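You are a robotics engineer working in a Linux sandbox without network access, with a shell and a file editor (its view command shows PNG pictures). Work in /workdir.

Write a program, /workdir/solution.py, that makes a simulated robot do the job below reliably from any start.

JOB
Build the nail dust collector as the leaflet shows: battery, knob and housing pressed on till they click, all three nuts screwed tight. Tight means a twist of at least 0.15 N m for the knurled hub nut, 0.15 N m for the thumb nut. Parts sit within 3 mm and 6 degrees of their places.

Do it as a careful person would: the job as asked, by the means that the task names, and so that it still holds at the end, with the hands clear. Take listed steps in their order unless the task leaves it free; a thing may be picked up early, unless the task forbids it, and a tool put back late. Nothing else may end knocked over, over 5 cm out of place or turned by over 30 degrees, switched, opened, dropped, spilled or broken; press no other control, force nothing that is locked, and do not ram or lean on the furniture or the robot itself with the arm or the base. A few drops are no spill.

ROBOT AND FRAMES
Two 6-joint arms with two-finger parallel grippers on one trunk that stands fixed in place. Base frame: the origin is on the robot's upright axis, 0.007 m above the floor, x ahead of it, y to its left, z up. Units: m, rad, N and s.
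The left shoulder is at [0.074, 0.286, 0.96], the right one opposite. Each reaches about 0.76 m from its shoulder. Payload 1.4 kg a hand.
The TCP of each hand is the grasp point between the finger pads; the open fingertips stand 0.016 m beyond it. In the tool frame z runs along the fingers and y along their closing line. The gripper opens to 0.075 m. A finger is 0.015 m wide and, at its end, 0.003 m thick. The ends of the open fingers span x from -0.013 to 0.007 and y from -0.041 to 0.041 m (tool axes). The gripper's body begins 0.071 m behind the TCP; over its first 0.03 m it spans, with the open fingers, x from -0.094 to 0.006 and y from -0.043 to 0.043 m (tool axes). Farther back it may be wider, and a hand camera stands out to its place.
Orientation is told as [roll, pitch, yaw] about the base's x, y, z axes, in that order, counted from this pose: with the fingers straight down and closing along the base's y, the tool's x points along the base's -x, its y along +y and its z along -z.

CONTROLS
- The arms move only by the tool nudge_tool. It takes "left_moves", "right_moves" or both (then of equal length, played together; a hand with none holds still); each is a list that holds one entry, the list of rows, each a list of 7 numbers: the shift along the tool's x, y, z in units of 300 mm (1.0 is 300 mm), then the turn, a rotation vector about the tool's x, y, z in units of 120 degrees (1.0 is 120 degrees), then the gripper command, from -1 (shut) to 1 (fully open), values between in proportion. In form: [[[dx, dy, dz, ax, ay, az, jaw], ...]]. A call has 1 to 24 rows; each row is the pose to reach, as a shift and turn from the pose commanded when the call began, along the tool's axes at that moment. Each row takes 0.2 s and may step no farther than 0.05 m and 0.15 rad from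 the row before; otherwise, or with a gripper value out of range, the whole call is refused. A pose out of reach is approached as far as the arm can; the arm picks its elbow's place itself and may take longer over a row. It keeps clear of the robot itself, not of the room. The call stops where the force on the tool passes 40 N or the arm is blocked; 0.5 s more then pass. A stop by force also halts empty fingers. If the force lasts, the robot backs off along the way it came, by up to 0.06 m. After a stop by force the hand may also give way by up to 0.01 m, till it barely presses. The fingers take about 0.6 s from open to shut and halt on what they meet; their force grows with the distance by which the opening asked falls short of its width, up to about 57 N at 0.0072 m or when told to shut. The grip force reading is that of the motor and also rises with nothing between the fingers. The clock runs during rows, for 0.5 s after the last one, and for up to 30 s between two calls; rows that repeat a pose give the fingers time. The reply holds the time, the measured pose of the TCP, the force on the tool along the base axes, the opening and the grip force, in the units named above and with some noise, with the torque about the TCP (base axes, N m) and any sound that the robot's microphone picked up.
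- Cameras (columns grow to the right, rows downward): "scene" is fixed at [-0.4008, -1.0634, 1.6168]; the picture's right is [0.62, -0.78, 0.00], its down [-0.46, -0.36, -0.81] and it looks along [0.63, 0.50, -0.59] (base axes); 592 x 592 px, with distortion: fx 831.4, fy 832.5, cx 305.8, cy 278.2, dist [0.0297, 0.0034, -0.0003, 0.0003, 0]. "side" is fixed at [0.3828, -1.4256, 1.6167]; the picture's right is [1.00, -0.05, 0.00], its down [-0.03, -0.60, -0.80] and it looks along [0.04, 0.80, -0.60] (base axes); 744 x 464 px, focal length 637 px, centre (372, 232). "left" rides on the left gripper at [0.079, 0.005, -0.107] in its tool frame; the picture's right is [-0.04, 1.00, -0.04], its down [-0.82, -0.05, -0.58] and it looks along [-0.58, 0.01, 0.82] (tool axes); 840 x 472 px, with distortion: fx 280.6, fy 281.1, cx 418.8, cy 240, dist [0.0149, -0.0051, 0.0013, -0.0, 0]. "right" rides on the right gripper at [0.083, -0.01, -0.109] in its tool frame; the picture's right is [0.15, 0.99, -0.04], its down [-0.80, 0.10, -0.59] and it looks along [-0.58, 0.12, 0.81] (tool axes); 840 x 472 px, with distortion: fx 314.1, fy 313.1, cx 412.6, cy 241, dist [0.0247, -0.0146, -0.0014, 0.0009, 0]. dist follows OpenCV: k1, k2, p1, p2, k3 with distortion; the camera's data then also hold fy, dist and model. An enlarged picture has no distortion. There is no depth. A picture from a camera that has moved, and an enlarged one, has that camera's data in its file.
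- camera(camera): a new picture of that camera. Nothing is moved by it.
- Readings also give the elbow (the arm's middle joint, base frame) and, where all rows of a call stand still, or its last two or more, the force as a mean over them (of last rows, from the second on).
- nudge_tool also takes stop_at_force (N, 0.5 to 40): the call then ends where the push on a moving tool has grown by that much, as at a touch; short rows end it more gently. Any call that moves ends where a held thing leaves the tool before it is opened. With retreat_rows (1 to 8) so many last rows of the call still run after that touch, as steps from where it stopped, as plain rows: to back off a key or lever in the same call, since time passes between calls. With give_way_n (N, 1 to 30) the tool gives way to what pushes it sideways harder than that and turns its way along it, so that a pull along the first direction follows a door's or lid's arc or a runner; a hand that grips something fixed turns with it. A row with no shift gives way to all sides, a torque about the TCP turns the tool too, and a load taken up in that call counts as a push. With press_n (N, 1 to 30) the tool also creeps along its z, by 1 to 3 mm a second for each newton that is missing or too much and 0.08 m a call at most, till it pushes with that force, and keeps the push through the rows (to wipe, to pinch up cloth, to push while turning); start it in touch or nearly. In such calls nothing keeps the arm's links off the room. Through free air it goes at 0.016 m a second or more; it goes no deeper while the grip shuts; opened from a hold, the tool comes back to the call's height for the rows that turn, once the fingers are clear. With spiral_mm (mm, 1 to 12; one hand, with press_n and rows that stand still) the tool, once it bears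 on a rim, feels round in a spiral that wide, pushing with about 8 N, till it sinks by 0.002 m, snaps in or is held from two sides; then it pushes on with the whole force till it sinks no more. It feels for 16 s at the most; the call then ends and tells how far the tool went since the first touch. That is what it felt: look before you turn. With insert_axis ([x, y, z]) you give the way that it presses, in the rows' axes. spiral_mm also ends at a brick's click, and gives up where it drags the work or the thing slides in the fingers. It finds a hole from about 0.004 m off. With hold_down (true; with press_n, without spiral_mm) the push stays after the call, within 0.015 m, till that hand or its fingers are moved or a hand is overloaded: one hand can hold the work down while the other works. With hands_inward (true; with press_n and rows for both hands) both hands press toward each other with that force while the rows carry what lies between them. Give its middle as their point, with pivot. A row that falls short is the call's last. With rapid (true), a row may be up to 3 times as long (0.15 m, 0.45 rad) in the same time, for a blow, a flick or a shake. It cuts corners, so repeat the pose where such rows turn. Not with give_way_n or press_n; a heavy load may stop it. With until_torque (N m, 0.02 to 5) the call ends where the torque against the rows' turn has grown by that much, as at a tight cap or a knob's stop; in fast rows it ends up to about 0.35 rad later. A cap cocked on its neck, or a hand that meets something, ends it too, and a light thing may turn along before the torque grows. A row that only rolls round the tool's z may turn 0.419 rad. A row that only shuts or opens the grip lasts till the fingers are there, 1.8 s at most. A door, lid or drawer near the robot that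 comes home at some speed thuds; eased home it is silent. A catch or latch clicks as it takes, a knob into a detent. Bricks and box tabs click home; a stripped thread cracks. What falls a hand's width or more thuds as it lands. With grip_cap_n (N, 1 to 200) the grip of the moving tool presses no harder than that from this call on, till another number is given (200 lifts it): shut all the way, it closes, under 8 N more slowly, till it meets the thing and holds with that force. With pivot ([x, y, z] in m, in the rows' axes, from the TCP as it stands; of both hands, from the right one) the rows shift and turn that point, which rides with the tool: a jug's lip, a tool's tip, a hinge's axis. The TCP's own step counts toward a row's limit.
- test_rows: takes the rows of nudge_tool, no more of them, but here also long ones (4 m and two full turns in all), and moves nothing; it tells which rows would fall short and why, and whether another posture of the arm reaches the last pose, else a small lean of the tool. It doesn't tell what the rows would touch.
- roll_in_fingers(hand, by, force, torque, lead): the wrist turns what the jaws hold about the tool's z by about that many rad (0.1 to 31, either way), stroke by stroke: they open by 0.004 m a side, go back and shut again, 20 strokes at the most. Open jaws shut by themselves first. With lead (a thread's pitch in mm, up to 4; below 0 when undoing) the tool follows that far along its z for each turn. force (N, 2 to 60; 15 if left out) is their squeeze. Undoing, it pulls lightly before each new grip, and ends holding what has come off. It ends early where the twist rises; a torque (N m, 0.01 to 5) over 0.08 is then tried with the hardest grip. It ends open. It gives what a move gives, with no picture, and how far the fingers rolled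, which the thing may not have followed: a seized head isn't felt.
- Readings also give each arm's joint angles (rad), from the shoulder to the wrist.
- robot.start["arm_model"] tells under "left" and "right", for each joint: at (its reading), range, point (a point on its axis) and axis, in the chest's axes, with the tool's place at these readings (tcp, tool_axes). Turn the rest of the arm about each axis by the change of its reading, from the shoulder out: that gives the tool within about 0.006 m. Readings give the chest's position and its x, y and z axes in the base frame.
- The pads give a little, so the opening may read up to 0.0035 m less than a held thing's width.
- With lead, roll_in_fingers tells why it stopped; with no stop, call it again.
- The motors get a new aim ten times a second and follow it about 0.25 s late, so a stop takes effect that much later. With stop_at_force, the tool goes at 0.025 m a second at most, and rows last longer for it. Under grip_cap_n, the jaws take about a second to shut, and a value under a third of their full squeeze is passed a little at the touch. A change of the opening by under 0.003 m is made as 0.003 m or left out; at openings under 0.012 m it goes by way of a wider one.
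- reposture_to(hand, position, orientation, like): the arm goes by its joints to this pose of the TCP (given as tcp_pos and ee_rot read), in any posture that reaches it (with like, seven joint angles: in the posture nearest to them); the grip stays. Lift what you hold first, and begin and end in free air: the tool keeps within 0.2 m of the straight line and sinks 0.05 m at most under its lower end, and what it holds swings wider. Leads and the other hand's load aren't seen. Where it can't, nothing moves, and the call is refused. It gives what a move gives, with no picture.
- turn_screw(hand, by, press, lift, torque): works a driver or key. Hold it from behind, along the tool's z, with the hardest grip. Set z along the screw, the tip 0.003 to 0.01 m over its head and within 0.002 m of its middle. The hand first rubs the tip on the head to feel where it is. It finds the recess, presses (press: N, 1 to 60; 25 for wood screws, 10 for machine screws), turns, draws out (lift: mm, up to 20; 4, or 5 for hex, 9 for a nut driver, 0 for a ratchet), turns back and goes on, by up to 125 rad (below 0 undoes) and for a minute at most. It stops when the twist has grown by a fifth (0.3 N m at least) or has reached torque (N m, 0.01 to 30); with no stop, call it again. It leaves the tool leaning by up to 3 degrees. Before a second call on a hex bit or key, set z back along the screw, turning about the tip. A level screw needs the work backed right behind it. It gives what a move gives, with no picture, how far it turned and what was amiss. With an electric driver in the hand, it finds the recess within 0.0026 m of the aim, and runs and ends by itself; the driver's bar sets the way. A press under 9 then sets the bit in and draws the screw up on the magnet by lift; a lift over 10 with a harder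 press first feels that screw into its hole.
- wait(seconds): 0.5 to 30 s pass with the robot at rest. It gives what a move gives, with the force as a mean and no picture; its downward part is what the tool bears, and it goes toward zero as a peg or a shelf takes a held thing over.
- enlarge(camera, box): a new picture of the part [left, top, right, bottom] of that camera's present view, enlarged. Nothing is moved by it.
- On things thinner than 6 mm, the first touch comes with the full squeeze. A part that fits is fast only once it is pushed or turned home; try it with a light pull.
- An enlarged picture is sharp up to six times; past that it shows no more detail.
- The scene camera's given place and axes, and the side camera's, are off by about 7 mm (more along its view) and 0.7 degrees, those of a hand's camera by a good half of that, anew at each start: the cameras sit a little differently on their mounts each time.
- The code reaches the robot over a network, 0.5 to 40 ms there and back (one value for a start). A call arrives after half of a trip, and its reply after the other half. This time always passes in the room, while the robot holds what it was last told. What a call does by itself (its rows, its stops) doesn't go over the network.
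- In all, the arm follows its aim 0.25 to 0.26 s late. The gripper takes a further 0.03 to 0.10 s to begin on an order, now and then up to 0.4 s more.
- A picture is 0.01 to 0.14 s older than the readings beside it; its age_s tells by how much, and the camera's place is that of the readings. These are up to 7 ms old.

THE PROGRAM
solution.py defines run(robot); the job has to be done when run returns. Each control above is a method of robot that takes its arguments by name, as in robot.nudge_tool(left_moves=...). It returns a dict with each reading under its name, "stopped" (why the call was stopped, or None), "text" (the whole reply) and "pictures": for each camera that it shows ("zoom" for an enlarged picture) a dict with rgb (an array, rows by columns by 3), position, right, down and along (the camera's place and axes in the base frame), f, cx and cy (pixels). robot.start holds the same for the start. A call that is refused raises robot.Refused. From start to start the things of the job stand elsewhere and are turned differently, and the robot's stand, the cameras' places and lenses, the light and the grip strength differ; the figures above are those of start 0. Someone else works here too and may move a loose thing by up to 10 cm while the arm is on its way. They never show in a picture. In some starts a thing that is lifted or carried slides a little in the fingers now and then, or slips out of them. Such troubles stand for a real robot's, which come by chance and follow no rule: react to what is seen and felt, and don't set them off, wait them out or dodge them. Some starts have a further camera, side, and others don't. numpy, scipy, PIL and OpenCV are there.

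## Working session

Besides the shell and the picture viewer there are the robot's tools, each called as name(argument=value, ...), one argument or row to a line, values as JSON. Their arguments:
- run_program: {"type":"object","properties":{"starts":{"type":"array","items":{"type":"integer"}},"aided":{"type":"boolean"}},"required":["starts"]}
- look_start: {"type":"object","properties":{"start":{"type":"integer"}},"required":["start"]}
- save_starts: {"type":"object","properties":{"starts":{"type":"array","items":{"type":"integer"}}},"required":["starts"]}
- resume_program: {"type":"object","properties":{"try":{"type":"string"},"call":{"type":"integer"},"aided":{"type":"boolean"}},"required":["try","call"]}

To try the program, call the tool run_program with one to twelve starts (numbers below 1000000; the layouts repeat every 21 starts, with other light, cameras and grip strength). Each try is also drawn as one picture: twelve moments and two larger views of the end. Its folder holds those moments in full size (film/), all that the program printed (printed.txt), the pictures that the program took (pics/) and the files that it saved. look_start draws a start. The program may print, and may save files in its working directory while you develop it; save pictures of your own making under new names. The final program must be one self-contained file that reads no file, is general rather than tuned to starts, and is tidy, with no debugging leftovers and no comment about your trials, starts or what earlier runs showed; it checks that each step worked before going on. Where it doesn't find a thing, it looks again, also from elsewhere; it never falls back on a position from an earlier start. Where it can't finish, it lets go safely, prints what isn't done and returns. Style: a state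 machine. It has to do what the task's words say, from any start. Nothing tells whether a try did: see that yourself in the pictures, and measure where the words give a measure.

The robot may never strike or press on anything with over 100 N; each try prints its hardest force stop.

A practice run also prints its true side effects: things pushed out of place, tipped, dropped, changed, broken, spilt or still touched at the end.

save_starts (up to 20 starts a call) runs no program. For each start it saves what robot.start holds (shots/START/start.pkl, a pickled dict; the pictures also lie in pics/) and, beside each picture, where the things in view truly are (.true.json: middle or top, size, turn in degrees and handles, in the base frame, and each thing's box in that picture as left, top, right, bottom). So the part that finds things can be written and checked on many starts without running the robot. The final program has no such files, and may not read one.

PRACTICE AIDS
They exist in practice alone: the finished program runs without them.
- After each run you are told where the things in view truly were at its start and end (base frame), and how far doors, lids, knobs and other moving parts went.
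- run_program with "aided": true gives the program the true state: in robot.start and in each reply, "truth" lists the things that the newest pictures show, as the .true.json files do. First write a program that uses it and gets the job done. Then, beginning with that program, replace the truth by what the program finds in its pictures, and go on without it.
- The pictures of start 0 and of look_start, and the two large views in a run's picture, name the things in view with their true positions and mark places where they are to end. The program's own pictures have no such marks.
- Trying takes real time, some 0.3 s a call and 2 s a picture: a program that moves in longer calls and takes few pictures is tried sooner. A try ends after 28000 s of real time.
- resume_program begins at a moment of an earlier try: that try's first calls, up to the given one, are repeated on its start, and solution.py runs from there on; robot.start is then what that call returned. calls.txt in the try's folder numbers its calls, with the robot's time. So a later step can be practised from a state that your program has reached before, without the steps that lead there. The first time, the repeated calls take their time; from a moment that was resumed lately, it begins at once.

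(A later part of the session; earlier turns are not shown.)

```bash
cd /workdir && cat src/70_hands.py
```

```text
# ---------------------------------------------------------------- what the hands can do

# Where a hand looks over the table from: swing inwards (degrees), reach and height (m), and tilt (degrees).
PARKED = {"right": (-30, 0.18, 0.08, 15), "left": (8, 0.18, 0.08, 15)}
LOOKOUTS = [{"right": (10, 0.26, 0.1, 15), "left": (45, 0.3, 0.1, 15)},
            {"right": (-10, 0.22, 0.06, 0), "left": (40, 0.26, 0.06, 0)},
            {"right": (-25, 0.28, 0.1, 15), "left": (15, 0.28, 0.1, 15)},
            {"left": PARKED["left"], "right": (40, 0.3, 0.06, 0)},
            {"left": PARKED["left"], "right": (15, 0.44, 0.06, 10)},
            PARKED]


class Hands:
    TOUCH, FIRM = 6.0, 31.0
    # The twist (N m) that is read of a tight nut, the wrist's own friction included, and that which ends a fast stroke.
    TIGHT, RUN_DOWN = 0.22, 0.25
    SOFT_SQUEEZE = 2.0 * MM
    # Where to try again, along and across the camera's view. Along it, a thing that catches too low seems too far off.
    PECKS = np.array([(0, 0), (1, 0), (-1, 0), (2, 0.5), (-2, -0.5), (0.5, -1.3), (-0.5, 1.3), (0, 0)]) * MM

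    def __init__(self, world, scout, planner):
        self.world, self.scout, self.planner = world, scout, planner

    def travel(self, arm, T, opening=None):
        aims = arm.aims_for(self.planner.path(arm, T, opening or arm.width))
        arm.move(aims + aims[-1:] * 2, opening)

    def stand(self, arm, stance):
        swing, reach, height, tilt = stance
        swing *= arm.sign * DEG
        T = pose(arm.base + rot_z(swing) @ (reach, 0, height), hand_axes(swing, tilt * DEG))
        if not arm.load and norm(gap(T, arm.T)[:3]) > 0.03:
            self.travel(arm, T, FULL_OPENING)

    def spread_out(self, stances):
        for side, stance in stances.items():
            self.stand(getattr(self.world, side), stance)

    def make_way(self, arm):
        self.spread_out({side: stance for side, stance in PARKED.items() if side != arm.side})

    def circle(self, arm, thing):
        """Looks at a thing from three sides, which tells much about the arm and the size of the kit."""
        self.make_way(arm)
        ahead, reach = heading(thing.middle - arm.base), min(0.42, distance_from(arm, thing.middle) - 0.08)
        for height, turn in ((0.16, -0.7), (0.11, 0.7), (0.12, 0.0)):
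            place = arm.base + rot_z(ahead) @ (reach, 0, thing.middle[2] + height - arm.base[2])
            self.travel(arm, pose(place, hand_axes(ahead + turn, 0.3)))
            self.world.find_fingers(arm)
            self.world.look(arm.camera, thing)

    def watch(self, arm, thing, landmarks=()):
        """Sees where a thing and at least one of the landmarks are."""
        world, camera = self.world, arm.camera
        if arm.load and not arm.grips:
            raise Setback(f"the {thing.name} has slipped out of the fingers")
        if landmarks:
            world.chassis.loosen(spread((0.3, 0.3, 0), (0, 0, 0.15)))
        for doubt, margin in ((1, 0.04 if landmarks else 0.02), (3, 0.07)):
            view = world.snap(camera, thing.corners(), margin)
            marks = [world.sight(camera, view, mark) for mark in landmarks]
            adrift = False in marks and True not in marks
            seen = world.sight_load(arm, view, doubt) if arm.load is thing else world.sight(camera, view, thing)
            if seen and not adrift and (arm.load is not thing or self.pinched(arm)):
                return
            arm.doubt(2)
            if not seen and arm.load is not thing:
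                thing.loosen(spread(5, 6))
            if adrift:
                world.chassis.loosen(spread((15, 15, 0), (0, 0, 6)))
        world.lose(world.chassis if adrift else thing)

    @staticmethod
    def pinched(arm):
        thing = arm.load
        return thing.shape.distance(apply(inv(thing.local), [PINCH, *(TIPS + PINCH)]) / thing.scale).min() < 1 * MM

    def inspect(self, arm, thing, afresh):
        """Sees how a loose thing lies."""
        def found(radius):
            return self.scout.examine(arm.camera, thing, thing.middle, radius + 0.4 * thing.shape.extent, 0.35)

        thing.loosen(spread((3, 3, 1), (0.5, 0.5, 2)))
        if not (afresh and thing.kind is not CHASSIS and found(0.015) or self.world.look(arm.camera, thing) or found(0.04)):
            self.scout.mistaken.append((thing.kind, thing.middle))
            self.world.lose(thing)

    @staticmethod
    def depth(thing, hand):
        """How far the fingertips are below a thing's top."""
        return max(0.0, thing.corners()[:, 2].max() - apply(hand, TIPS + PINCH)[:, 2].min())

    def hover(self, move, height):
        return raised(move.hand, self.depth(move.thing, move.hand) + height)

    def grasp(self, move):
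        """Takes a thing from just above it, lifts it and sees how it sits between the fingers."""
        arm, thing, planned = move.arm, move.thing, move.thing.middle

        def hand(above=0.0):
            return shifted(move.hand, thing.middle - planned + UP * above)

        arm.go(hand(3 * MM))
        for _ in range(3):
            if not self.world.hides(thing, arm.camera.T[:3, 3]):
                self.watch(arm, thing)
            miss = norm(gap(hand(), arm.T)[:2])
            arm.go(hand())
            if miss < 2.5 * MM:
                break
        if norm(gap(hand(), arm.T)[:3]) > 5 * MM:
            raise Setback(f"the hand did not get to the {thing.name}")
        if thing.kind is DAMPER:
            arm.pinch(move.width - self.SOFT_SQUEEZE)
        else:
            arm.jaws(0.0)
        if not arm.grips or abs(arm.width - move.width) > 6 * MM:
            raise Setback(f"the fingers missed the {thing.name}")
        thing.local = inv(thing.parent.T) @ shifted(move.source, thing.middle - planned)
        thing.attach(arm)
        arm.load = thing
        thing.loosen(spread((0.5, 4, 0.3), (4, 1, 4)), pose(PINCH))
        thing.pin(inv(move.hand) @ move.source, spread((1e3, 0.5, 1e3), (1.5, 1e3, 1.5)))
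        arm.rise(0.06 if thing.kind is CHASSIS else 0.03)
        thing.loosen(spread(0.3, (0.3, 2, 0.3)), pose(PINCH))
        if thing.kind in (MOTOR, IMPELLER):
            thing.loosen(spread(0, (0, 0, 12)), thing.local)
        gripped = apply(inv(thing.local), PINCH)
        if not self.world.look(arm.camera, thing):
            self.watch(arm, thing)
        slide = apply(thing.local, gripped) - PINCH
        if norm(slide) > 5 * MM or thing.kind is DAMPER and slide @ arm.T[2, :3] < -2 * MM:
            raise Setback(f"the {thing.name} has slid between the fingers")

    def carry(self, arm, T):
        self.travel(arm, T @ inv(arm.load.local))

    @staticmethod
    def check_turn(thing, goal):
        if norm(gap(goal, thing.T)[3:]) > 9 * DEG:
            raise Setback(f"the {thing.name} has turned between the fingers")

    def touch_down(self, arm, goal):
        arm.go(raised(goal, 3 * MM) @ inv(arm.load.local))
        if arm.load.kind is DAMPER:
            arm.go(raised(goal, -2.5 * MM) @ inv(arm.load.local))
        else:
            self.feel_down(arm)

    def feel_down(self, arm):
        touch = max(self.TOUCH - 1, min(arm.force[2], self.TOUCH) + 3)
        for _ in range(25):
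            if arm.force[2] > touch:
                return
            arm.rise(-3 * MM)
        raise Setback(f"nothing bears the {arm.load.name}")

    def drag(self, arm, goal, thing, shift):
        """Lowers what is held over a thing, draws both over the table and lifts it off again."""
        start = raised(goal, -2.5 * MM) @ inv(arm.load.local)
        for share in (0, *np.linspace(0, 1, 8)):
            start = raised(start, 1.5 * MM * (arm.force[2] > self.TOUCH))
            arm.go(shifted(start, share * shift), pace=0.006)
        arm.go(shifted(arm.T, -8 * MM * unit(shift)))
        arm.rise(0.04)
        thing.put(self.world.table, shifted(thing.T, shift - 0.015 * unit(shift)), spread((10, 10, 1), 1))
        self.watch(arm, arm.load)

    def align(self, arm, seat, edge, aside):
        """Brings the held thing over its seat, just clear of an edge at this height, or higher if it catches there."""
        thing, above, beside, miss = arm.load, edge + 3 * MM, math.inf, np.zeros(6)
        for slack in np.linspace(0.9, 1.8, 8) * MM * (2 if seat.fixing == RAM else 1):
            if arm.force[2] > self.TOUCH:
                arm.relax(3 * MM)
                above += 2 * MM
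            self.watch(arm, thing, seat.landmarks)
            goal = shifted(seat.nearest(thing.T, above), aside)
            self.check_turn(thing, goal)
            last, miss = miss[:2], gap(goal, thing.T)
            if norm(miss[:2]) < slack and abs(miss[2]) < 2 * MM and norm(miss[3:]) * max(0.05, thing.shape.extent) < slack:
                return
            lift = 2 * MM if norm(miss[:2]) > max(2 * MM, 0.8 * beside) else 0.0
            above, beside = above + lift, norm(miss[:2])
            if beside + norm(miss[3:]) * thing.shape.extent > 8 * MM:
                lift += 8 * MM
            overshot = miss[:2] @ last < -0.4 * last @ last
            arm.go(raised(goal, lift) @ inv(thing.local), 0.5 if overshot else 1.0 if norm(miss[:3]) > 3 * MM else 0.7)
        raise Setback(f"the {thing.name} could not be lined up")

    def sink(self, arm, seat, step, steer, aside=0.0):
        """Moves the held thing down into its seat by a step, and somewhat towards its middle."""
        thing, most = arm.load, spread(1.5, 1.5)
        goal = shifted(seat.nearest(thing.T, seat.misfit(thing)[1]), aside)
        hand = nudged(thing.T, np.clip(gap(goal, thing.T) * steer, -most, most)) @ inv(thing.local)
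        arm.go(raised(hand, -step), pace=0.003)
        self.watch(arm, thing, seat.landmarks)

    def lower(self, arm, seat):
        """Slides the held thing into its seat as far as it goes easily. Where it catches, it is tried a little aside."""
        thing, touches, touching, aside, soft = arm.load, 0, False, 0.0, seat.kind is DAMPER
        partway = seat.fixing in (CLICK, THREAD)
        rim = seat.mouth - (5 if soft else 3.5 if partway else 2.3) * MM
        bottom = rim - 2 * MM if soft else 1 * MM
        enough = rim if soft or partway else seat.proud
        self.align(arm, seat, seat.mouth, aside)
        for _ in range(36):
            above, grip = seat.misfit(thing)[1], thing.seen_from(arm.camera)
            touches += touching
            if above < bottom or touches > len(self.PECKS) or touching and above < enough:
                break
            if touching:
                enough += 0.15 * MM * (seat.fixing == THREAD)
                peck = self.PECKS[touches - 1] * (1.0 if soft else 0.6 if above > rim else 0.35)
                peck[0] += soft * 0.7 * np.clip(seat.mouth - 1.2 * MM - above, -2 * MM, 3 * MM)
                aside = rot_z(heading(thing.middle - arm.camera.T[:3, 3])) @ (*peck, 0)
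                arm.rise(max(0.0, arm.reading[2, 3] - arm.aim[2, 3]) + 2 * MM)
                self.align(arm, seat, seat.mouth if above > rim else above, aside)
            else:
                careful = seat.fixing != RAM and (above > rim or seat.fixing or soft)
                self.sink(arm, seat, min(3 * MM if careful else 6 * MM, above - bottom + 1.2 * MM), 0.6, aside)
            slid = np.any(np.abs(gap(thing.seen_from(arm.camera), grip)) > spread(0.8, 3))
            touching = arm.force[2] > (0.4 if soft else 1) * self.TOUCH or slid
        if seat.misfit(thing)[1] > enough:
            raise Setback(f"the {thing.name} did not go into its seat")

    def press(self, arm, seat):
        for _ in range(18):
            if arm.clicked or arm.force[2] > self.FIRM:
                break
            self.sink(arm, seat, 2.5 * MM, np.repeat([0.0, 0.6 * (seat.fixing == CLICK)], 3))
        arm.relax()
        if not arm.clicked:
            raise Setback(f"no click was heard under the {arm.load.name}")

    def let_go(self, arm, bearer):
        thing = arm.load
        if arm.force[2] > 4:
            arm.relax()
        arm.jaws(arm.width + RELEASE_GAP + 1 * MM)
        thing.attach(bearer)
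        arm.load = None
        thing.loosen(spread((2, 2, 4), 3))
        arm.rise(self.depth(thing, arm.T) + 0.012, 0.008)
        arm.move([arm.aim])

    def tighten(self, arm, aims):
        """Bears down and turns on in small steps. Tells whether the twist came well over tight, or stayed over it."""
        grip, surplus = inv(aims[0]) @ raised(arm.aim, -3 * MM), 0.0
        for (A, B), share in itertools.product(zip(aims, aims[1:]), (0.5, 1.0)):
            arm.move([nudged(A, share * gap(B, A)) @ grip] * 2)
            surplus = (surplus + arm.twist - self.TIGHT) * (arm.twist > self.TIGHT)
            if surplus > self.TIGHT:
                break
        arm.rise(2.5 * MM)
        return surplus > self.TIGHT

    def turn(self, arm, seat, holds):
        """Gives a nut one stroke. Tells how far it went with ease, whether the twist rose, and whether it is tight."""
        nut, opening = seat.thing, arm.opening

        def reached():
            return int(np.argmin([norm(gap(aim, arm.reading)[3:]) for aim in aims]))

        for _ in range(4):
            nut.loosen(spread((0, 0, 0.7), 0))
            self.watch(arm, nut, seat.landmarks)
            hands = seat.pose(seat.misfit(nut)[1]) @ holds
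            miss = norm(gap(hands[0], arm.T)[:2])
            arm.go(hands[0])
            if miss < 2 * MM:
                break
        aims = [raised(aim, -1.5 * MM) for aim in arm.aims_for(inverse(arm.base, hands))]
        arm.jaws(0.0)
        if abs(arm.width - nut.kind.grips[0][1] * nut.scale) > 4 * MM:
            raise Setback(f"the fingers missed the {nut.name}")
        stopped = bool(arm.play(aims[1:], until_torque=self.RUN_DOWN))
        easy = reached()
        tight = stopped and self.tighten(arm, aims[easy:])
        arm.jaws(opening)
        if stopped:
            arm.aim = arm.reading
        arm.move([raised(aim, 3.5 * MM) for aim in aims[reached()::-1] + aims[:1]])
        axis = pose(nut.seen_from(self.world.table)[:3, 3])
        self.world.chassis.loosen(spread((1.5, 1.5, 0), (0, 0, 4 if stopped else 0.5)), axis)
        return easy * norm(gap(holds[0], holds[1])[3:]), stopped, tight
```

```bash
cd /workdir && cat src/80_job.py
```

```text
# ---------------------------------------------------------------- the job as a state machine

State = enum.Enum("State", "SURVEY SEARCH CHOOSE UNCOVER APPROACH GRASP CARRY RAKE SET_DOWN INSERT PRESS RELEASE "
                           "CHECK SCREW RECOVER GIVE_UP FINISH END")


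class Job:
    """Each state is the method of that name. It gives the next state, or raises a Setback."""
    MOST_SETBACKS, MOST_MOVES = 9, 18

    def __init__(self, robot):
        self.world = world = World(robot)
        self.scout, self.planner = Scout(world), Planner(world)
        self.hands = Hands(world, self.scout, self.planner)
        self.seats = leaflet_steps(*(world.all(kind)[0] for kind in (CHASSIS, MOTOR, IMPELLER, HOUSING, GRILLE)))
        self.arm, self.errand, self.move, self.troubled = world.right, None, NO_MOVE, None
        self.berth, self.berthed, self.fumbles, self.picked, self.to_put_aside = None, False, 0, NO_MOVE, []
        self.setbacks, self.moves = collections.Counter(), collections.Counter()

    def run(self):
        state = State.SURVEY
        while state is not State.END:
            try:
                state = getattr(self, state.name.lower())()
            except Exception as trouble:
                print(f"{state.name}: {trouble}")
                self.setbacks[self.seat] += 1
                self.troubled = state
                if state in (State.GIVE_UP, State.FINISH):
                    state = State(state.value + 1)
                else:
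                    state = State.RECOVER if self.setbacks[self.seat] < self.MOST_SETBACKS else State.GIVE_UP
        undone = [f"{seat.kind.name} {seat.fixing or 'put in place'}" for seat in self.seats if not seat.done]
        print("Not done: " + "; ".join(undone) + "." if undone else "The dust collector is built.")

    @property
    def seat(self):
        return next((seat for seat in self.seats if not seat.done), None)

    @property
    def missing(self):
        return [thing for thing in self.world.things if not thing.known and thing.kind is not LEAFLET]

    def scan(self):
        return self.scout.scan([arm.camera for arm in self.world.arms] + self.world.fixed)

    def look_about(self):
        for stances in LOOKOUTS:
            if self.missing:
                self.hands.spread_out(stances)
                self.scan()

    def survey(self):
        """Finds the parts and the boards."""
        world, hands = self.world, self.hands
        hands.spread_out(PARKED)
        for arm in world.arms:
            world.find_fingers(arm)
        self.scan()
        if not world.chassis.known:
            self.look_about()
        if not world.chassis.known:
            raise Setback("the chassis was not found")
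        hands.circle(self.planner.nearest_arm(world.chassis), world.chassis)
        self.look_about()
        hands.spread_out(PARKED)
        self.scout.map_table(self.scan())
        for thing in [world.chassis, *world.loose()]:
            world.rest(thing)
        return State.CHOOSE

    def search(self):
        """Finds again what was moved or dropped."""
        self.scan()
        self.look_about()
        if self.missing:
            self.scout.mistaken.clear()
        return State.CHOOSE

    def choose(self):
        """Decides what is to be moved next."""
        world, planner, seat = self.world, self.planner, self.seat
        if seat is None:
            return State.FINISH
        if self.moves[seat] > self.MOST_MOVES:
            return State.GIVE_UP
        if not world.chassis.known:
            raise Setback("the chassis was not found")
        if seat.thing:
            return State.SCREW
        if not self.berthed and self.berth is None:
            self.berth = planner.berth()
            self.berthed = self.berth is None
        for planner.pick_gap in PICK_GAPS:
            for self.errand in self.errands():
                self.move = self.errand()
                if self.move:
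                    self.moves[seat] += 1
                    return State.CARRY if self.move.arm.load else State.APPROACH
        return State.UNCOVER

    def uncover(self):
        """Takes back the last steps, if that frees a part that has fallen in under the fan.

        Else the part may have been seen wrongly and is sought anew. If the trouble lasts, so is the leaflet."""
        planner, kind, self.to_put_aside = self.planner, self.seat.kind, []
        done = [seat for seat in reversed(self.seats) if seat.done]
        steps = list(itertools.takewhile(lambda seat: seat.kind in (IMPELLER, MOTOR), done))
        buried = [thing for thing in self.world.loose() if thing.kind is kind and kind.small]
        for count, thing in itertools.product(range(1, len(steps) + 1), buried):
            covers = [seat.thing for seat in steps[:count]]
            if planner.without(covers, lambda: planner.relay(thing, None)):
                self.to_put_aside = covers + [thing]
                for seat in steps[:count]:
                    seat.vacate()
                return State.CHOOSE
        for thing in self.world.things:
            if thing.kind is kind or thing.kind is LEAFLET and self.setbacks[self.seat] > 2:
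                thing.known = bool(thing.seat) or thing is self.arm.load
        raise Setback(f"no {kind.name} is in sight and in reach")

    def errands(self):
        """Planners of the moves that would help now, the most urgent first."""
        world, planner, seat, held = self.world, self.planner, self.seat, self.arm.load

        def bringing(thing):
            return lambda: planner.bring(thing, seat)

        def raking(thing):
            return lambda: planner.rake(thing)

        def aside(thing):
            own = next((other for other in self.seats
                        if other.kind is thing.kind and not other.done and other.host not in world.loose()), None)
            return lambda: own and planner.relay(thing, own) or planner.relay(thing, None)

        def berthing():
            return planner.direct(world.chassis, self.berth[None])

        def clearing(thing, errand, depth):
            for other in planner.hindrances(thing, errand):
                yield from clearing(other, aside(other), depth - 1) if depth else [aside(other)]

        if held is world.chassis:
            yield berthing
        elif held:
            due = held.kind is seat.kind and self.berthed and self.fumbles < 2 and not self.to_put_aside
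            yield bringing(held) if due else aside(held)
        if held:
            yield lambda: self.picked
        if self.to_put_aside:
            yield aside(self.to_put_aside[0])
            return
        if not self.berthed:
            planner.reserved = [world.chassis.body(self.berth)]
            yield from [aside(thing) for thing in planner.in_the_way(CHASSIS)] or [berthing]
            self.berthed = True
        planner.reserved = reserved = [world.housing.body(raised(other.pose(), 0.015)) for other in self.seats
                                       if other.kind is HOUSING and not other.done]
        if seat.kind is HOUSING and self.moves[seat] < 4:
            yield from map(aside, planner.in_the_way(HOUSING))
        wanted = sorted((thing for thing in world.loose() if thing.kind is seat.kind),
                        key=lambda thing: norm(thing.middle - seat.pose()[:3, 3]))
        yield from map(bringing, wanted)
        for depth, thing in itertools.product((0, 1), wanted):
            planner.reserved = reserved
            yield from clearing(thing, bringing(thing), depth)
        for thing in wanted:
            far = distance_from(planner.nearest_arm(thing), thing.middle) > FAIR_REACH
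            if far and thing.kind.small and world.housing in world.loose():
                planner.reserved = reserved + [world.housing.body(T) for T in planner.sweep(thing)]
                yield from map(aside, planner.in_the_way(HOUSING))
                yield raking(thing)
                yield from clearing(world.housing, raking(thing), 0)

    def replan(self):
        self.move = self.errand()
        if not self.move:
            raise Setback("no way to go on with this part")

    def approach(self):
        """Comes down over the part in stages, and plans the grip anew from each closer look."""
        thing, seat = self.move.thing, self.seat
        for stage in range(5):
            self.arm, hover = self.move.arm, self.hands.hover(self.move, 0.02 if stage else 0.06)
            miss = gap(hover, self.arm.T)
            if stage > 1 and norm(miss[:2]) < 5 * MM and norm(miss[3:]) < 4 * DEG:
                return State.GRASP
            self.hands.make_way(self.arm)
            self.hands.travel(self.arm, hover, min(FULL_OPENING, self.move.width + self.planner.pick_gap))
            if stage < 4:
                self.hands.inspect(self.arm, thing, afresh=stage == 0)
                unpressed = seat.fixing == RAM or seat.fixing == CLICK and not self.arm.clicked
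                if thing.kind is seat.kind and seat.holds(thing) and not (unpressed or self.to_put_aside):
                    return State.CHECK
                self.replan()
        return State.GRASP

    def grasp(self):
        """Takes the part. A grip that fails is avoided the next time."""
        self.fumbles, self.picked = 0, self.move._replace(goal=raised(self.move.source, 3 * MM), seat=None, catch=None)
        self.arm.clicked = False
        self.planner.failed_grips.append(self.move.hand)
        self.hands.grasp(self.move)
        self.planner.failed_grips.clear()
        self.replan()
        return State.CARRY

    def carry(self):
        """Brings the part over its goal."""
        seat = self.move.seat
        self.hands.carry(self.arm, raised(self.move.goal, seat.mouth + 0.018 if seat else 0.018))
        return State.INSERT if seat else State.RAKE if self.move.catch else State.SET_DOWN

    def rake(self):
        """Draws a far part into reach with the held one."""
        self.hands.watch(self.arm, self.arm.load)
        self.hands.check_turn(self.arm.load, self.move.goal)
        self.hands.drag(self.arm, self.move.goal, *self.move.catch)
        return State.CHOOSE

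    def set_down(self):
        """Puts the part on the table, and sees how it has come to lie."""
        thing = self.arm.load
        self.hands.watch(self.arm, thing)
        self.hands.check_turn(thing, self.move.goal)
        self.hands.touch_down(self.arm, self.move.goal)
        self.hands.let_go(self.arm, self.world.table)
        self.berthed |= thing is self.world.chassis
        self.to_put_aside = [other for other in self.to_put_aside if other is not thing]
        self.hands.inspect(self.arm, thing, afresh=lean(thing.T) > 8 * DEG)
        self.world.rest(thing)
        return State.CHOOSE

    def insert(self):
        """Lines the part up with its seat and slides it in."""
        self.hands.lower(self.arm, self.seat)
        return State.PRESS if self.seat.fixing in (CLICK, RAM) else State.RELEASE

    def press(self):
        """Pushes till a click is heard."""
        seat = self.seat
        self.hands.press(self.arm, seat)
        if seat.fixing == CLICK:
            return State.RELEASE
        seat.host.seat.take(seat.host, home=True)
        seat.done = True
        return State.CHOOSE

    def release(self):
        """Lets go of a part in its seat, and sees where it has come to rest."""
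        seat, thing = self.seat, self.arm.load
        self.hands.let_go(self.arm, seat.host)
        if seat.fixing == CLICK:
            thing.put(seat.host, seat.nearest(thing.T), spread(0.4, 0.5))
        else:
            above = 0.0 if thing.kind is DAMPER else max(0.0, seat.misfit(thing)[1])
            thing.put(seat.host, seat.nearest(thing.T, above), spread((0.7, 0.7, 4), 2))
        self.hands.watch(self.arm, thing, seat.landmarks)
        return State.CHECK

    def check(self):
        """Ticks a step off if the part was seen in its place. A housing that has clicked needs no further push."""
        seat, thing = self.seat, self.move.thing
        if not seat.holds(thing):
            raise Setback(f"the {thing.name} does not sit in its place")
        seat.done = seat.fixing != THREAD
        seat.take(thing, home=self.arm.clicked if thing.kind is HOUSING else seat.done)
        if thing.kind is HOUSING and self.arm.clicked:
            self.seat.done = True
        return State.CHOOSE

    def screw(self):
        """Turns the nut stroke by stroke, till it is down and a new grip finds it tight.

        A nut that draws its part down may slacken its fellow, which is therefore tried once more."""
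        seat, nut = self.seat, self.seat.thing
        self.arm, holds = self.planner.stroke(seat)
        self.hands.make_way(self.arm)
        self.hands.travel(self.arm, seat.pose(seat.mouth + 0.015) @ holds[0], nut.kind.grips[0][1] + 0.012)
        turns, stops = 0.0, 0
        while turns < 16 and stops < 6:
            angle, stopped, tight = self.hands.turn(self.arm, seat, holds)
            turns, stops = turns + angle / (2 * math.pi), (stops + 1) * stopped
            if tight and stops > 1 and angle < 40 * DEG and seat.misfit(nut)[1] < 3.5 * MM:
                for fellow in self.seats:
                    if fellow.kind is seat.kind and fellow.done and not fellow.retried:
                        fellow.done, fellow.retried = False, True
                seat.done = True
                self.arm.rise(0.03)
                return State.CHOOSE
        raise Setback(f"the {nut.name} does not come tight")

    def recover(self):
        """Ends any push, lets go of a part that is no longer held well, and gets the hand clear."""
        arm, thing = self.arm, self.arm.load
        reply = self.world.robot.wait(seconds=1.0)
        for each in self.world.arms:
            each.read(reply)
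        arm.relax()
        if thing:
            self.fumbles += 1
            unfit = self.troubled is State.GRASP or self.troubled is State.SET_DOWN and (self.fumbles > 2 or not thing.known)
            thing.known = arm.grips
            if arm.grips and arm.clicked and self.move.seat is self.seat:
                return State.PRESS
            if arm.grips and unfit:
                self.hands.feel_down(arm)
            if unfit or not arm.grips:
                thing.attach(self.world.table)
                arm.load, thing.known, thing.dropped = None, False, True
        if not arm.load:
            arm.jaws(max(arm.opening, arm.width + RELEASE_GAP))
        height = min(arm.T[2, 3] + (0.035 if arm.load else 0.07), self.world.table.T[2, 3] + 0.2)
        arm.move(arm.aims_for([lifted(arm, arm.true_q, height)]), pace=0.008)
        arm.aim = arm.reading
        return State.SURVEY if not self.world.boards else State.SEARCH if self.missing else State.CHOOSE

    def give_up(self):
        """Puts back what is still held."""
        if self.arm.load and self.arm.grips:
            self.move = self.picked
            self.arm.rise(0.03)
            self.carry()
            self.hands.touch_down(self.arm, self.move.goal)
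            self.hands.let_go(self.arm, self.world.table)
        return State.FINISH

    def finish(self):
        """Takes the hands away."""
        if not (self.arm.load and self.arm.grips):
            self.arm.load = None
            self.arm.jaws(self.arm.width + RELEASE_GAP)
        self.hands.spread_out(PARKED)
        return State.END


def run(robot):
    Job(robot).run()
```

```bash
cd /workdir && cat src/60_plan.py
```

```text
# ---------------------------------------------------------------- choosing grips, places and paths

PICK_GAPS, RELEASE_GAP = (16 * MM, 9 * MM), 9 * MM
TILTS = np.array([0, 7, -7, 14, -14, 21, -21, 28, -28, 35, -35, 41, -41, 44, 46, -46, 48, 50, -50]) * DEG
TIPS = np.array([(x, 0, z) for z, *ends, _, _ in FINGER[:2] for x in ends]) * MM - PINCH
RELAY_COST = 3.0
CARE = 5.0  # An awkward hand counts more at a seat: it sees the seat badly, and a push bends its wrist.
TRUNK_FRONT = 0.161
FAIR_REACH, UTMOST_REACH = 0.665, 0.69
RAKE_GRIPS = [((0, -73, 68), 24, 90), ((-30, -60, 68), 4, 0), ((-30, 60, 68), 4, 0)]


class Move(collections.namedtuple("Move", "cost arm thing hand width source goal seat catch", defaults=[None] * 8)):
    """The hand takes a thing that has the source pose and brings it to the goal, which lies in the seat if one is named.
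    With a catch (another thing and a shift), it serves as a rake from there."""

    def __bool__(self):
        return self.arm is not None


NO_MOVE = Move(math.inf)


def hold(point, yaw, tilt):
    """The hand's pose for a grip. However it is tilted, the fingertips reach equally far down."""
    R = hand_axes(yaw, tilt)
    return pose(point - UP * (np.min(TIPS @ R[2]) + TIPS[0, 2]) - R @ PINCH, R)


def upright_holds(thing):
    """Poses of the hand in a thing's frame, each with the width between the fingers."""
    return [(hold(point * thing.scale, yaw, tilt), width * thing.scale)
            for point, width, yaw in thing.kind.grips for tilt in TILTS]


def toppled_holds(thing):
    lying = pose(thing.shape.middle * thing.scale, thing.upper_side @ rot_y(math.pi / 2))
    length, width, height = np.ptp(thing.corners(inv(lying)), axis=0)
    return [(lying @ hold(UP * max(0.0, 8 * MM - height / 2), k * math.pi / 2, tilt), length if k % 2 else width)
            for k in range(4) for tilt in TILTS]


def strain(arm, T, rise=0.04, beyond=8 * MM):
    """How awkward tool poses are for an arm; infinite where it cannot reach so far beyond them and rise from there."""
    T = T.copy()
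    T[..., :2, 3] += unit(T[..., :2, 3] - arm.base[:2]) * beyond
    low, high = (inverse(arm.base, raised(T, dz)) - arm.faults[:6] for dz in (0.0, rise))
    spare = np.minimum(leeway(low), leeway(high))
    tilt = np.arccos(np.clip(-T[..., 2, :3] @ rot_y(7 * DEG)[:, 2], -1, 1))
    cost = ((tilt / (25 * DEG)) ** 2 + (T[..., 2, 1] / 0.25) ** 2 + 0.15 * low[..., 5] ** 2
            + ramp(-high[..., 2], -1.0, -0.4) ** 2 + 2 * ramp(-spare, -0.2, 0.0) ** 2)
    return np.where(spare > 0.02, cost, math.inf)


def unlikeness(poses, T, per_metre=1.0):
    return np.linalg.norm((poses - T) * (1, 1, 1, per_metre), axis=(1, 2))


def distance_from(arm, points):
    return np.linalg.norm(points[..., :2] - arm.base[:2], axis=-1)


def joint_line(arm, a, b):
    poses = [forward(arm.base, q)[0] for q in np.linspace(a, b, 7)]
    steps = [gap(A, B) for A, B in zip(poses, poses[1:])]
    count = int(6 * max(max(norm(d[:3]) / 0.042, norm(d[3:]) / 0.135) for d in steps)) + 1
    return list(np.linspace(a, b, count + 1)[1:])


def lifted(arm, q, height):
    """A posture like q with the tool at least so high."""
    T = forward(arm.base, q)[0]
    if height <= T[2, 3]:
        return q
    straight = inverse(arm.base, raised(T, height - T[2, 3]))
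    if leeway(straight) > 0.02:
        return straight
    for _ in range(3):
        p = forward(arm.base, q)[0][:3, 3]
        q = q - np.eye(6)[1] * (height - p[2]) / distance_from(arm, p)
    return q


class Planner:
    CELL, ORIGIN, CELLS = 5 * MM, np.array([0.1, -0.9]), (300, 160)

    def __init__(self, world):
        self.world = world
        self.reserved, self.ignored, self.failed_grips, self.pick_gap = [], [], [], PICK_GAPS[0]

    def without(self, things, plan):
        """What a plan would give if these things were not there."""
        self.ignored = things
        try:
            return plan()
        finally:
            self.ignored = []

    def clearance(self, body, bodies, limit):
        """How far a body is from the table, the robot's trunk and the other bodies, up to the limit."""
        shape, scale, T = body
        x, _, z = apply(T, shape.corners * scale).T
        trunk = np.maximum(x - TRUNK_FRONT, z - self.world.right.base[2]).min()
        limit = min(limit, z.min() - self.world.table.T[2, 3], trunk)
        for other in bodies:
            limit = separation(body, other, limit)
        return limit

    def crowding(self, T, opening, held, bodies):
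        """How tight it is for a hand at T that opens so wide round the held body. The fingertips may brush a board."""
        opening, boards = round(min(opening, FULL_OPENING) / MM), [board.shape for board in self.world.boards]
        high, low = ((hand_shape(opening), 1.0, raised(T, dz * MM)) for dz in (5, 2.5))
        tips = self.clearance(high, [body for body in bodies + [held] if body[0] not in boards], 4 * MM) / MM
        if tips < 2:
            return math.inf
        tips = self.clearance(low, [body for body in bodies if body[0] in boards], tips * MM) / MM
        rest = self.clearance((hand_shape(opening, tips=False), 1.0, T), bodies, 14 * MM) / MM
        return math.inf if rest < 3 else ((4 - tips) / 1.5) ** 2 + ((14 - rest) / 6) ** 2

    def cheapest(self, arm, thing, goals, onward, best, seat=None, ghosts=(), holds=None):
        """The best move of a thing to one of the goals, which have these onward costs, if it beats the best so far."""
        swivels = np.array([0, -15, 15, -30, 30] if thing.toppled and not arm.load else [0]) * DEG
        if arm.load:
            holds, sources = [(inv(thing.local), arm.width)], thing.T[None]
        elif thing.toppled:
            holds = toppled_holds(thing)
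            sources = np.array([pose(thing.middle, rot_z(a)) @ shifted(thing.T, -thing.middle) for a in swivels])
        else:
            holds, sources = holds or upright_holds(thing), turned(thing.T, thing.kind.turns)
        weight, rise = (CARE, seat.mouth + 0.02) if seat else (0.5, 0.04)
        foot, bodies = thing.corners(goals[0])[:, 2].min(), self.world.bodies([thing, *self.ignored]) + list(ghosts)
        take, put = np.zeros((len(holds), len(sources))), np.full((len(holds), len(goals)), math.inf)
        for h, (G, width) in enumerate(holds):
            if not arm.load:
                take[h] = strain(arm, sources @ G, beyond=MM) + 0.1 * unlikeness(sources @ G, arm.T) + 25 * swivels ** 2
                take[h] += sum(3 * (unlikeness(sources @ G, failed, 10) < 0.4) for failed in self.failed_grips)
            lowest = apply(goals[0] @ G, hand_shape(round(width / MM)).corners)[:, 2].min()
            if take[h].min() + np.min(onward) < best.cost and lowest > foot - 3 * MM:
                put[h] = weight * strain(arm, goals @ G, rise) + onward
        taken, placed = {(0, 0)} if arm.load else set(), set()
        for gain in np.linspace(0, 1.5, 500):
            h = np.argmin(take.min(1) + put.min(1))
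            (G, width), s, g = holds[h], take[h].argmin(), put[h].argmin()
            if take[h, s] + put[h, g] + gain >= best.cost:
                break
            if (h, s) not in taken:
                taken.add((h, s))
                take[h, s] += self.crowding(sources[s] @ G, width + self.pick_gap, thing.body(sources[s]), bodies)
                if take[h, s] < math.inf and self.world.hides(thing, (sources[s] @ G @ arm.camera.local)[:3, 3]):
                    take[h, s] += 4
            if (h, g) not in placed and take[h, s] < math.inf:
                placed.add((h, g))
                put[h, g] += self.crowding(goals[g] @ G, width + RELEASE_GAP, thing.body(goals[g]), bodies)
            if take[h, s] + put[h, g] < best.cost:
                best = Move(take[h, s] + put[h, g], arm, thing, sources[s] @ G, width, sources[s], goals[g], seat)
        return best

    def spots(self, thing, attitudes, obstacles):
        """Poses on a grid over the table, for each attitude, and a cost for the lack of flat room round each."""
        world, roomy, flat = self.world, np.zeros(self.CELLS, np.uint8), np.ones(self.CELLS, np.uint8)

        def hull(points, origin=self.ORIGIN):
            return cv2.convexHull(np.rint((points[:, :2] - origin) / self.CELL).astype(np.int32))

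        boards = [apply(board.T, board.shape.corners) for board in world.boards]
        cv2.fillConvexPoly(roomy, hull(np.vstack(boards)), 1)
        delicate = thing.kind.small or thing.kind is CHASSIS
        free = cv2.dilate(roomy, np.ones((3, 3)), iterations=0 if delicate else 6)
        cv2.polylines(flat, [hull(board) for board in boards], True, 0)
        for shape, scale, T in obstacles:
            corners = apply(T, shape.corners * scale)
            taller = corners[:, 2] - world.table.T[2, 3] - thing.shape.high[2]
            outline = hull(corners[taller <= max(0.025, taller.min() + MM)])
            for mask, margin in ((free, 0.02), (roomy, 0.02 + np.clip(taller.max(), 0, 0.09))):
                cv2.fillConvexPoly(mask, outline, 0)
                cv2.polylines(mask, [outline], True, 0, round(margin / self.CELL))
        room = np.dstack([cv2.distanceTransform(mask, cv2.DIST_L2, 3) for mask in (free, roomy, flat)]) * self.CELL
        cells = 3 * np.argwhere(free[::3, ::3])[:, ::-1]
        places = np.column_stack([self.ORIGIN + cells * self.CELL, np.zeros(len(cells))])
        places[:, 2] = world.ground(places, world.things)
        half = int(thing.shape.extent / self.CELL) + 1
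        poses, rooms = [], []
        for R in attitudes:
            T = pose(-R @ thing.shape.middle * thing.scale, R)
            corners, footprint = thing.corners(T), np.zeros((2 * half + 1,) * 2, np.uint8)
            cv2.fillConvexPoly(footprint, hull(corners, -half * self.CELL), 1)
            rooms.append(cv2.erode(room, footprint)[cells[:, 1], cells[:, 0]])
            poses.append(np.tile(raised(T, 3 * MM - corners[:, 2].min()), (len(cells), 1, 1)))
            poses[-1][:, :3, 3] += places
        poses, rooms = np.array(poses), np.minimum(rooms, 1.0) / MM
        worst = math.inf, 5.0, math.inf if delicate else 4.0
        lack = np.where(rooms > 6, (np.maximum(0, 25 - rooms) / (14, 14, 12)) ** 2, worst)
        return poses, lack.sum(-1) + 2 * np.linalg.norm(places - thing.middle, axis=-1)

    def finishing_holds(self, thing, seat):
        """The best few ways to hold a thing in its seat: cost, arm and hold."""
        goals, bodies, found = turned(seat.pose(), seat.turns), self.world.bodies([thing, *self.ignored]), {}
        holds = upright_holds(thing)
        costs = np.array([[strain(arm, goals @ G, seat.mouth + 0.02) for G, _ in holds] for arm in self.world.arms])
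        for a, h, g in np.argwhere(np.isfinite(costs))[np.argsort(costs[np.isfinite(costs)])][:200]:
            if (a, h) not in found and len(found) < 8:
                G, width = holds[h]
                tight = self.crowding(goals[g] @ G, width + RELEASE_GAP, thing.body(goals[g]), bodies)
                if tight < math.inf:
                    found[a, h] = (CARE * costs[a, h, g] + tight, self.world.arms[a], G)
        return list(found.values())

    def relay(self, thing, seat, best=NO_MOVE):
        """The best move to a free spot from where the thing gets to its seat well, unless the given one is better."""
        world = self.world
        finishes = self.finishing_holds(thing, seat) if seat else []
        finishes = finishes or [(0.0, self.nearest_arm(world.chassis), G) for k in (1, 5, 9)
                                for G, _ in upright_holds(thing)[k::len(TILTS)]]
        least = RELAY_COST + min(cost for cost, _, _ in finishes)
        askew = (25 if thing.kind.turns == ROUND else 10) * DEG
        for tilt, extra in [(0.0, 0.0), (askew, 1.0), (math.pi / 2, 4 * RELAY_COST)][:3 if thing.toppled else 1]:
            if least + extra >= best.cost:
                break
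            side = thing.upper_side.T if thing.toppled else np.eye(3)
            yaws = [rot_z(2 * math.pi * k / ROUND) for k in range(ROUND)]
            goals, costs = self.spots(thing, [R @ rot_y(-tilt) @ side for R in yaws],
                                      world.bodies([thing, *world.boards, *self.ignored]) + self.reserved)
            standing = goals @ pose(R=side.T @ rot_y(tilt) @ side)
            onward = np.min([cost + strain(arm, standing @ G) for cost, arm, G in finishes], 0)
            onward = np.tile(onward.reshape(thing.kind.turns, -1, goals.shape[1]).min(0), (thing.kind.turns, 1))
            goals, costs = goals.reshape(-1, 4, 4), (costs + onward + RELAY_COST + extra).ravel()
            for arm in self.free_arms(thing):
                reach = distance_from(arm, goals[:, :3, 3])
                averted = 1 + np.sum(goals[:, :2, 2] * (goals[:, :2, 3] - arm.base[:2]), 1) / reach
                total = costs + (tilt > askew) * (((reach - 0.4) / 0.08) ** 2 + 3 * averted)
                handy = np.argsort(total + (np.maximum(0, reach - 0.45) / 0.1) ** 2)[:3000]
                best = self.cheapest(arm, thing, goals[handy], total[handy], best)
        return best

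    def free_arms(self, thing):
        return [arm for arm in self.world.arms if arm.load is thing] or sorted(
            self.world.arms, key=lambda arm: distance_from(arm, thing.middle))

    def nearest_arm(self, thing):
        return min(self.world.arms, key=lambda arm: distance_from(arm, thing.middle))

    def direct(self, thing, goals, seat=None):
        best = NO_MOVE
        for arm in self.free_arms(thing):
            best = self.cheapest(arm, thing, goals, 0.0, best, seat)
        return best

    def bring(self, thing, seat):
        """The next move of a thing on the way to its seat."""
        direct = NO_MOVE if thing.toppled else self.direct(thing, turned(seat.pose(), seat.turns), seat)
        return self.relay(thing, seat, direct)

    def sweep(self, thing):
        """Poses in which the housing, put over a far thing and dipping its far edge, draws that thing into reach."""
        world, arm, housing = self.world, self.nearest_arm(thing), self.world.housing
        boards = [board.body() for board in world.boards]
        fixed = world.bodies([*world.loose(), *world.boards, *self.ignored])
        floor, turns = world.ground(thing.middle[None], world.things)[0], sorted(range(-70, 71, 2), key=abs)
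        for dip, skew, turn in np.array(list(itertools.product((10, 13, 16), (20, 10, 5, 0, -5), turns))) * DEG:
            R, side = rot_z(heading(arm.base - thing.middle) + turn), math.copysign(1, turn)
            shifts = np.arange(0, 0.24, 0.012)[:, None] * R[:, 0]
            near = distance_from(arm, thing.middle + shifts) < FAIR_REACH
            shifts = shifts[:near.argmax() + 2]
            attitude = R @ rot_x(-side * dip) @ rot_y(-3 * DEG) @ rot_z(side * skew)
            T = pose(thing.middle, attitude) @ pose((0.036, -side * 0.036, 0))
            T = raised(T, floor + 3 * MM - housing.corners(T)[:, 2].min())
            needs = [(thing, raised(thing.T, 5 * MM), boards + fixed, 2 * MM),
                     (housing, T, boards, 0.5 * MM), (housing, T, fixed, 9 * MM)]
            if near.any() and all(separation(mover.body(shifted(start, shift)), body, room) >= room
                                  for mover, start, bodies, room in needs for shift in shifts for body in bodies):
                return [shifted(T, shift) for shift in shifts]
        return []

    def rake(self, thing):
        """A move that takes the housing high up, where the hand can lean far, and puts it over a far thing."""
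        housing, poses = self.world.housing, self.sweep(thing)
        if not poses:
            return NO_MOVE
        holds = [(G, width * MM * housing.scale) for point, width, yaw in RAKE_GRIPS for tilt in range(10, 76, 5)
                 for G in turned(np.eye(4), 2) @ hold(np.array(point) * MM * housing.scale, yaw * DEG, tilt * DEG)]
        move = self.cheapest(self.nearest_arm(thing), housing, turned(poses[0], 4), 0.0, NO_MOVE, holds=holds)
        return move._replace(catch=(thing, (poses[-1] - poses[0])[:3, 3]))

    def berth(self):
        """A better place for the chassis, if there is one. It leaves room to rake a far part in and to lean over to it."""
        world, chassis = self.world, self.world.chassis

        def covers(point, radius):
            local = np.abs(np.einsum("nij,ni->nj", poses[:, :2, :2], point[:2] - poses[:, :2, 3]))
            return np.linalg.norm(np.maximum(0, local - chassis.shape.high[:2] * chassis.scale), axis=1) < radius

        attitudes = [rot_z(heading(chassis.T[:3, 0]) + turn * DEG) for turn in (0, -10, 10)]
        poses, costs = self.spots(chassis, attitudes, [])
        poses = np.vstack([chassis.T[None], *poses])
        reach = distance_from(self.nearest_arm(chassis), poses @ (FAN_X * MM, 0, 0, 1))
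        costs = np.append(0, 0.4 * costs + RELAY_COST + [[0], [0.2], [0.2]])
        costs += (np.maximum(0, np.abs(reach - 0.41) - 0.03) / 0.035) ** 2
        costs += 100 * np.maximum(0, np.linalg.norm((poses - chassis.T)[:, :3, 3], axis=1) - 0.16)
        for thing in world.loose():
            arm, place = self.nearest_arm(thing), thing.middle
            bother = 0.3 if thing.toppled else 0.5 + 35 * thing.shape.extent
            costs[1:] += bother * covers(place, thing.shape.extent + 0.02)[1:]
            too_far = thing.kind.small and distance_from(arm, place) > UTMOST_REACH
            sweep = too_far and self.without([chassis], lambda: self.sweep(thing))
            if sweep:
                place = place + (sweep[-2] - sweep[0])[:3, 3]
                corners = apply(sweep[-1], world.housing.shape.corners[::3])
                costs += 40 * np.any([covers(corner, 0.012) for corner in corners], 0)
            if distance_from(arm, place) > 0.63:
                costs[1:] += 8 * covers(place - 0.135 * unit((place - arm.base) * (1, 1, 0)), 0.05)[1:]
        return poses[costs.argmin()] if costs.argmin() else None

    def in_the_way(self, but):
        """The loose things that lie where room is reserved, or could not be taken once that room is filled."""
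        def hemmed_in(thing):
            goals = raised(turned(thing.T, 1 if thing.toppled else thing.kind.turns), 0.01)
            return not any(self.cheapest(arm, thing, goals, 0.0, Move(8.0), None, self.reserved) for arm in self.world.arms)

        gaps = [(min(separation(thing.body(), ghost, 0.15) for ghost in self.reserved), thing)
                for thing in self.world.loose() if thing.kind is not but]
        return [thing for room, thing in gaps if room < 0.01 or (room < 0.15 and but is HOUSING and hemmed_in(thing))]

    def hindrances(self, thing, errand):
        """Loose things that stand in the way of an errand with this one. As each is named, the errand's room is reserved."""
        reserved = self.reserved
        others = sorted(set(self.world.loose()) - {thing}, key=lambda other: norm(other.middle - thing.middle))
        for group in [[other] for other in others] + [[other for other in others if other.kind.small], others]:
            self.reserved = reserved
            move = self.without(group, errand)
            if move and group:
                room = [(hand_shape(round((move.width + self.pick_gap) / MM)), 1.0, move.hand), thing.body(move.goal)]
                self.reserved = reserved + room
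                yield min(group, key=lambda other: min(separation(other.body(), body, 0.3) for body in room))

    def stroke(self, seat):
        """The longest turn that an arm can give a nut in one grip: the arm, and the hand's poses in the nut's frame."""
        nut, best, turner = seat.thing, [], None
        (point, width, _), bodies = nut.kind.grips[0], self.world.bodies([nut])
        for arm, tilt in itertools.product(self.free_arms(nut), TILTS[TILTS >= 0]):
            run, longest = [], best
            for yaw in heading(seat.pose()[:3, :3].T @ (nut.middle - arm.base)) + np.arange(2.0, -2.0, -0.135):
                G = hold(point * nut.scale, yaw, tilt)
                T = seat.pose() @ G
                fits = strain(arm, T) < math.inf and self.crowding(T, width + 0.012, nut.body(seat.pose()), bodies) < 2
                run = run + [G] if fits else []
                longest = max(longest, run, key=len)
            if len(longest) > 1.1 * len(best):
                best, turner = longest, arm
        if len(best) < 4:
            raise Setback(f"no arm can turn the {nut.name}")
        return turner, np.array(best)

    def path(self, arm, T, opening):
        """Postures that lead to a tool pose over whatever is in the way, no higher than needed."""
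        ends, bodies = [arm.true_q, inverse(arm.base, T)], self.world.bodies([arm.load])

        def room(H):
            limit = self.clearance((hand_shape(round(opening / MM)), 1.0, H), bodies, 0.02)
            return self.clearance(arm.load.body(H @ arm.load.local), bodies, limit) if arm.load else limit

        needed = [min(0.008, room(arm.T) - 4 * MM), 0.016, min(0.008, room(T) - 4 * MM)]
        heights = min(arm.T[2, 3], T[2, 3]) + np.arange(0, 0.32, 0.015)
        for share, height in itertools.product((1.0, 0.3), heights):
            stops = [ends[0], *(lifted(arm, q, height) for q in ends), ends[1]]
            legs = [[] if a is b else joint_line(arm, a, b) for a, b in zip(stops, stops[1:])]
            if all(room(H) >= min(least, least * share) for first, leg, least in zip(stops, legs, needed)
                   for H in dense([forward(arm.base, q)[0] for q in [first] + leg], 0.02)):
                return sum(legs, [])
        raise Setback(f"the {arm.side} arm has no clear path")
```

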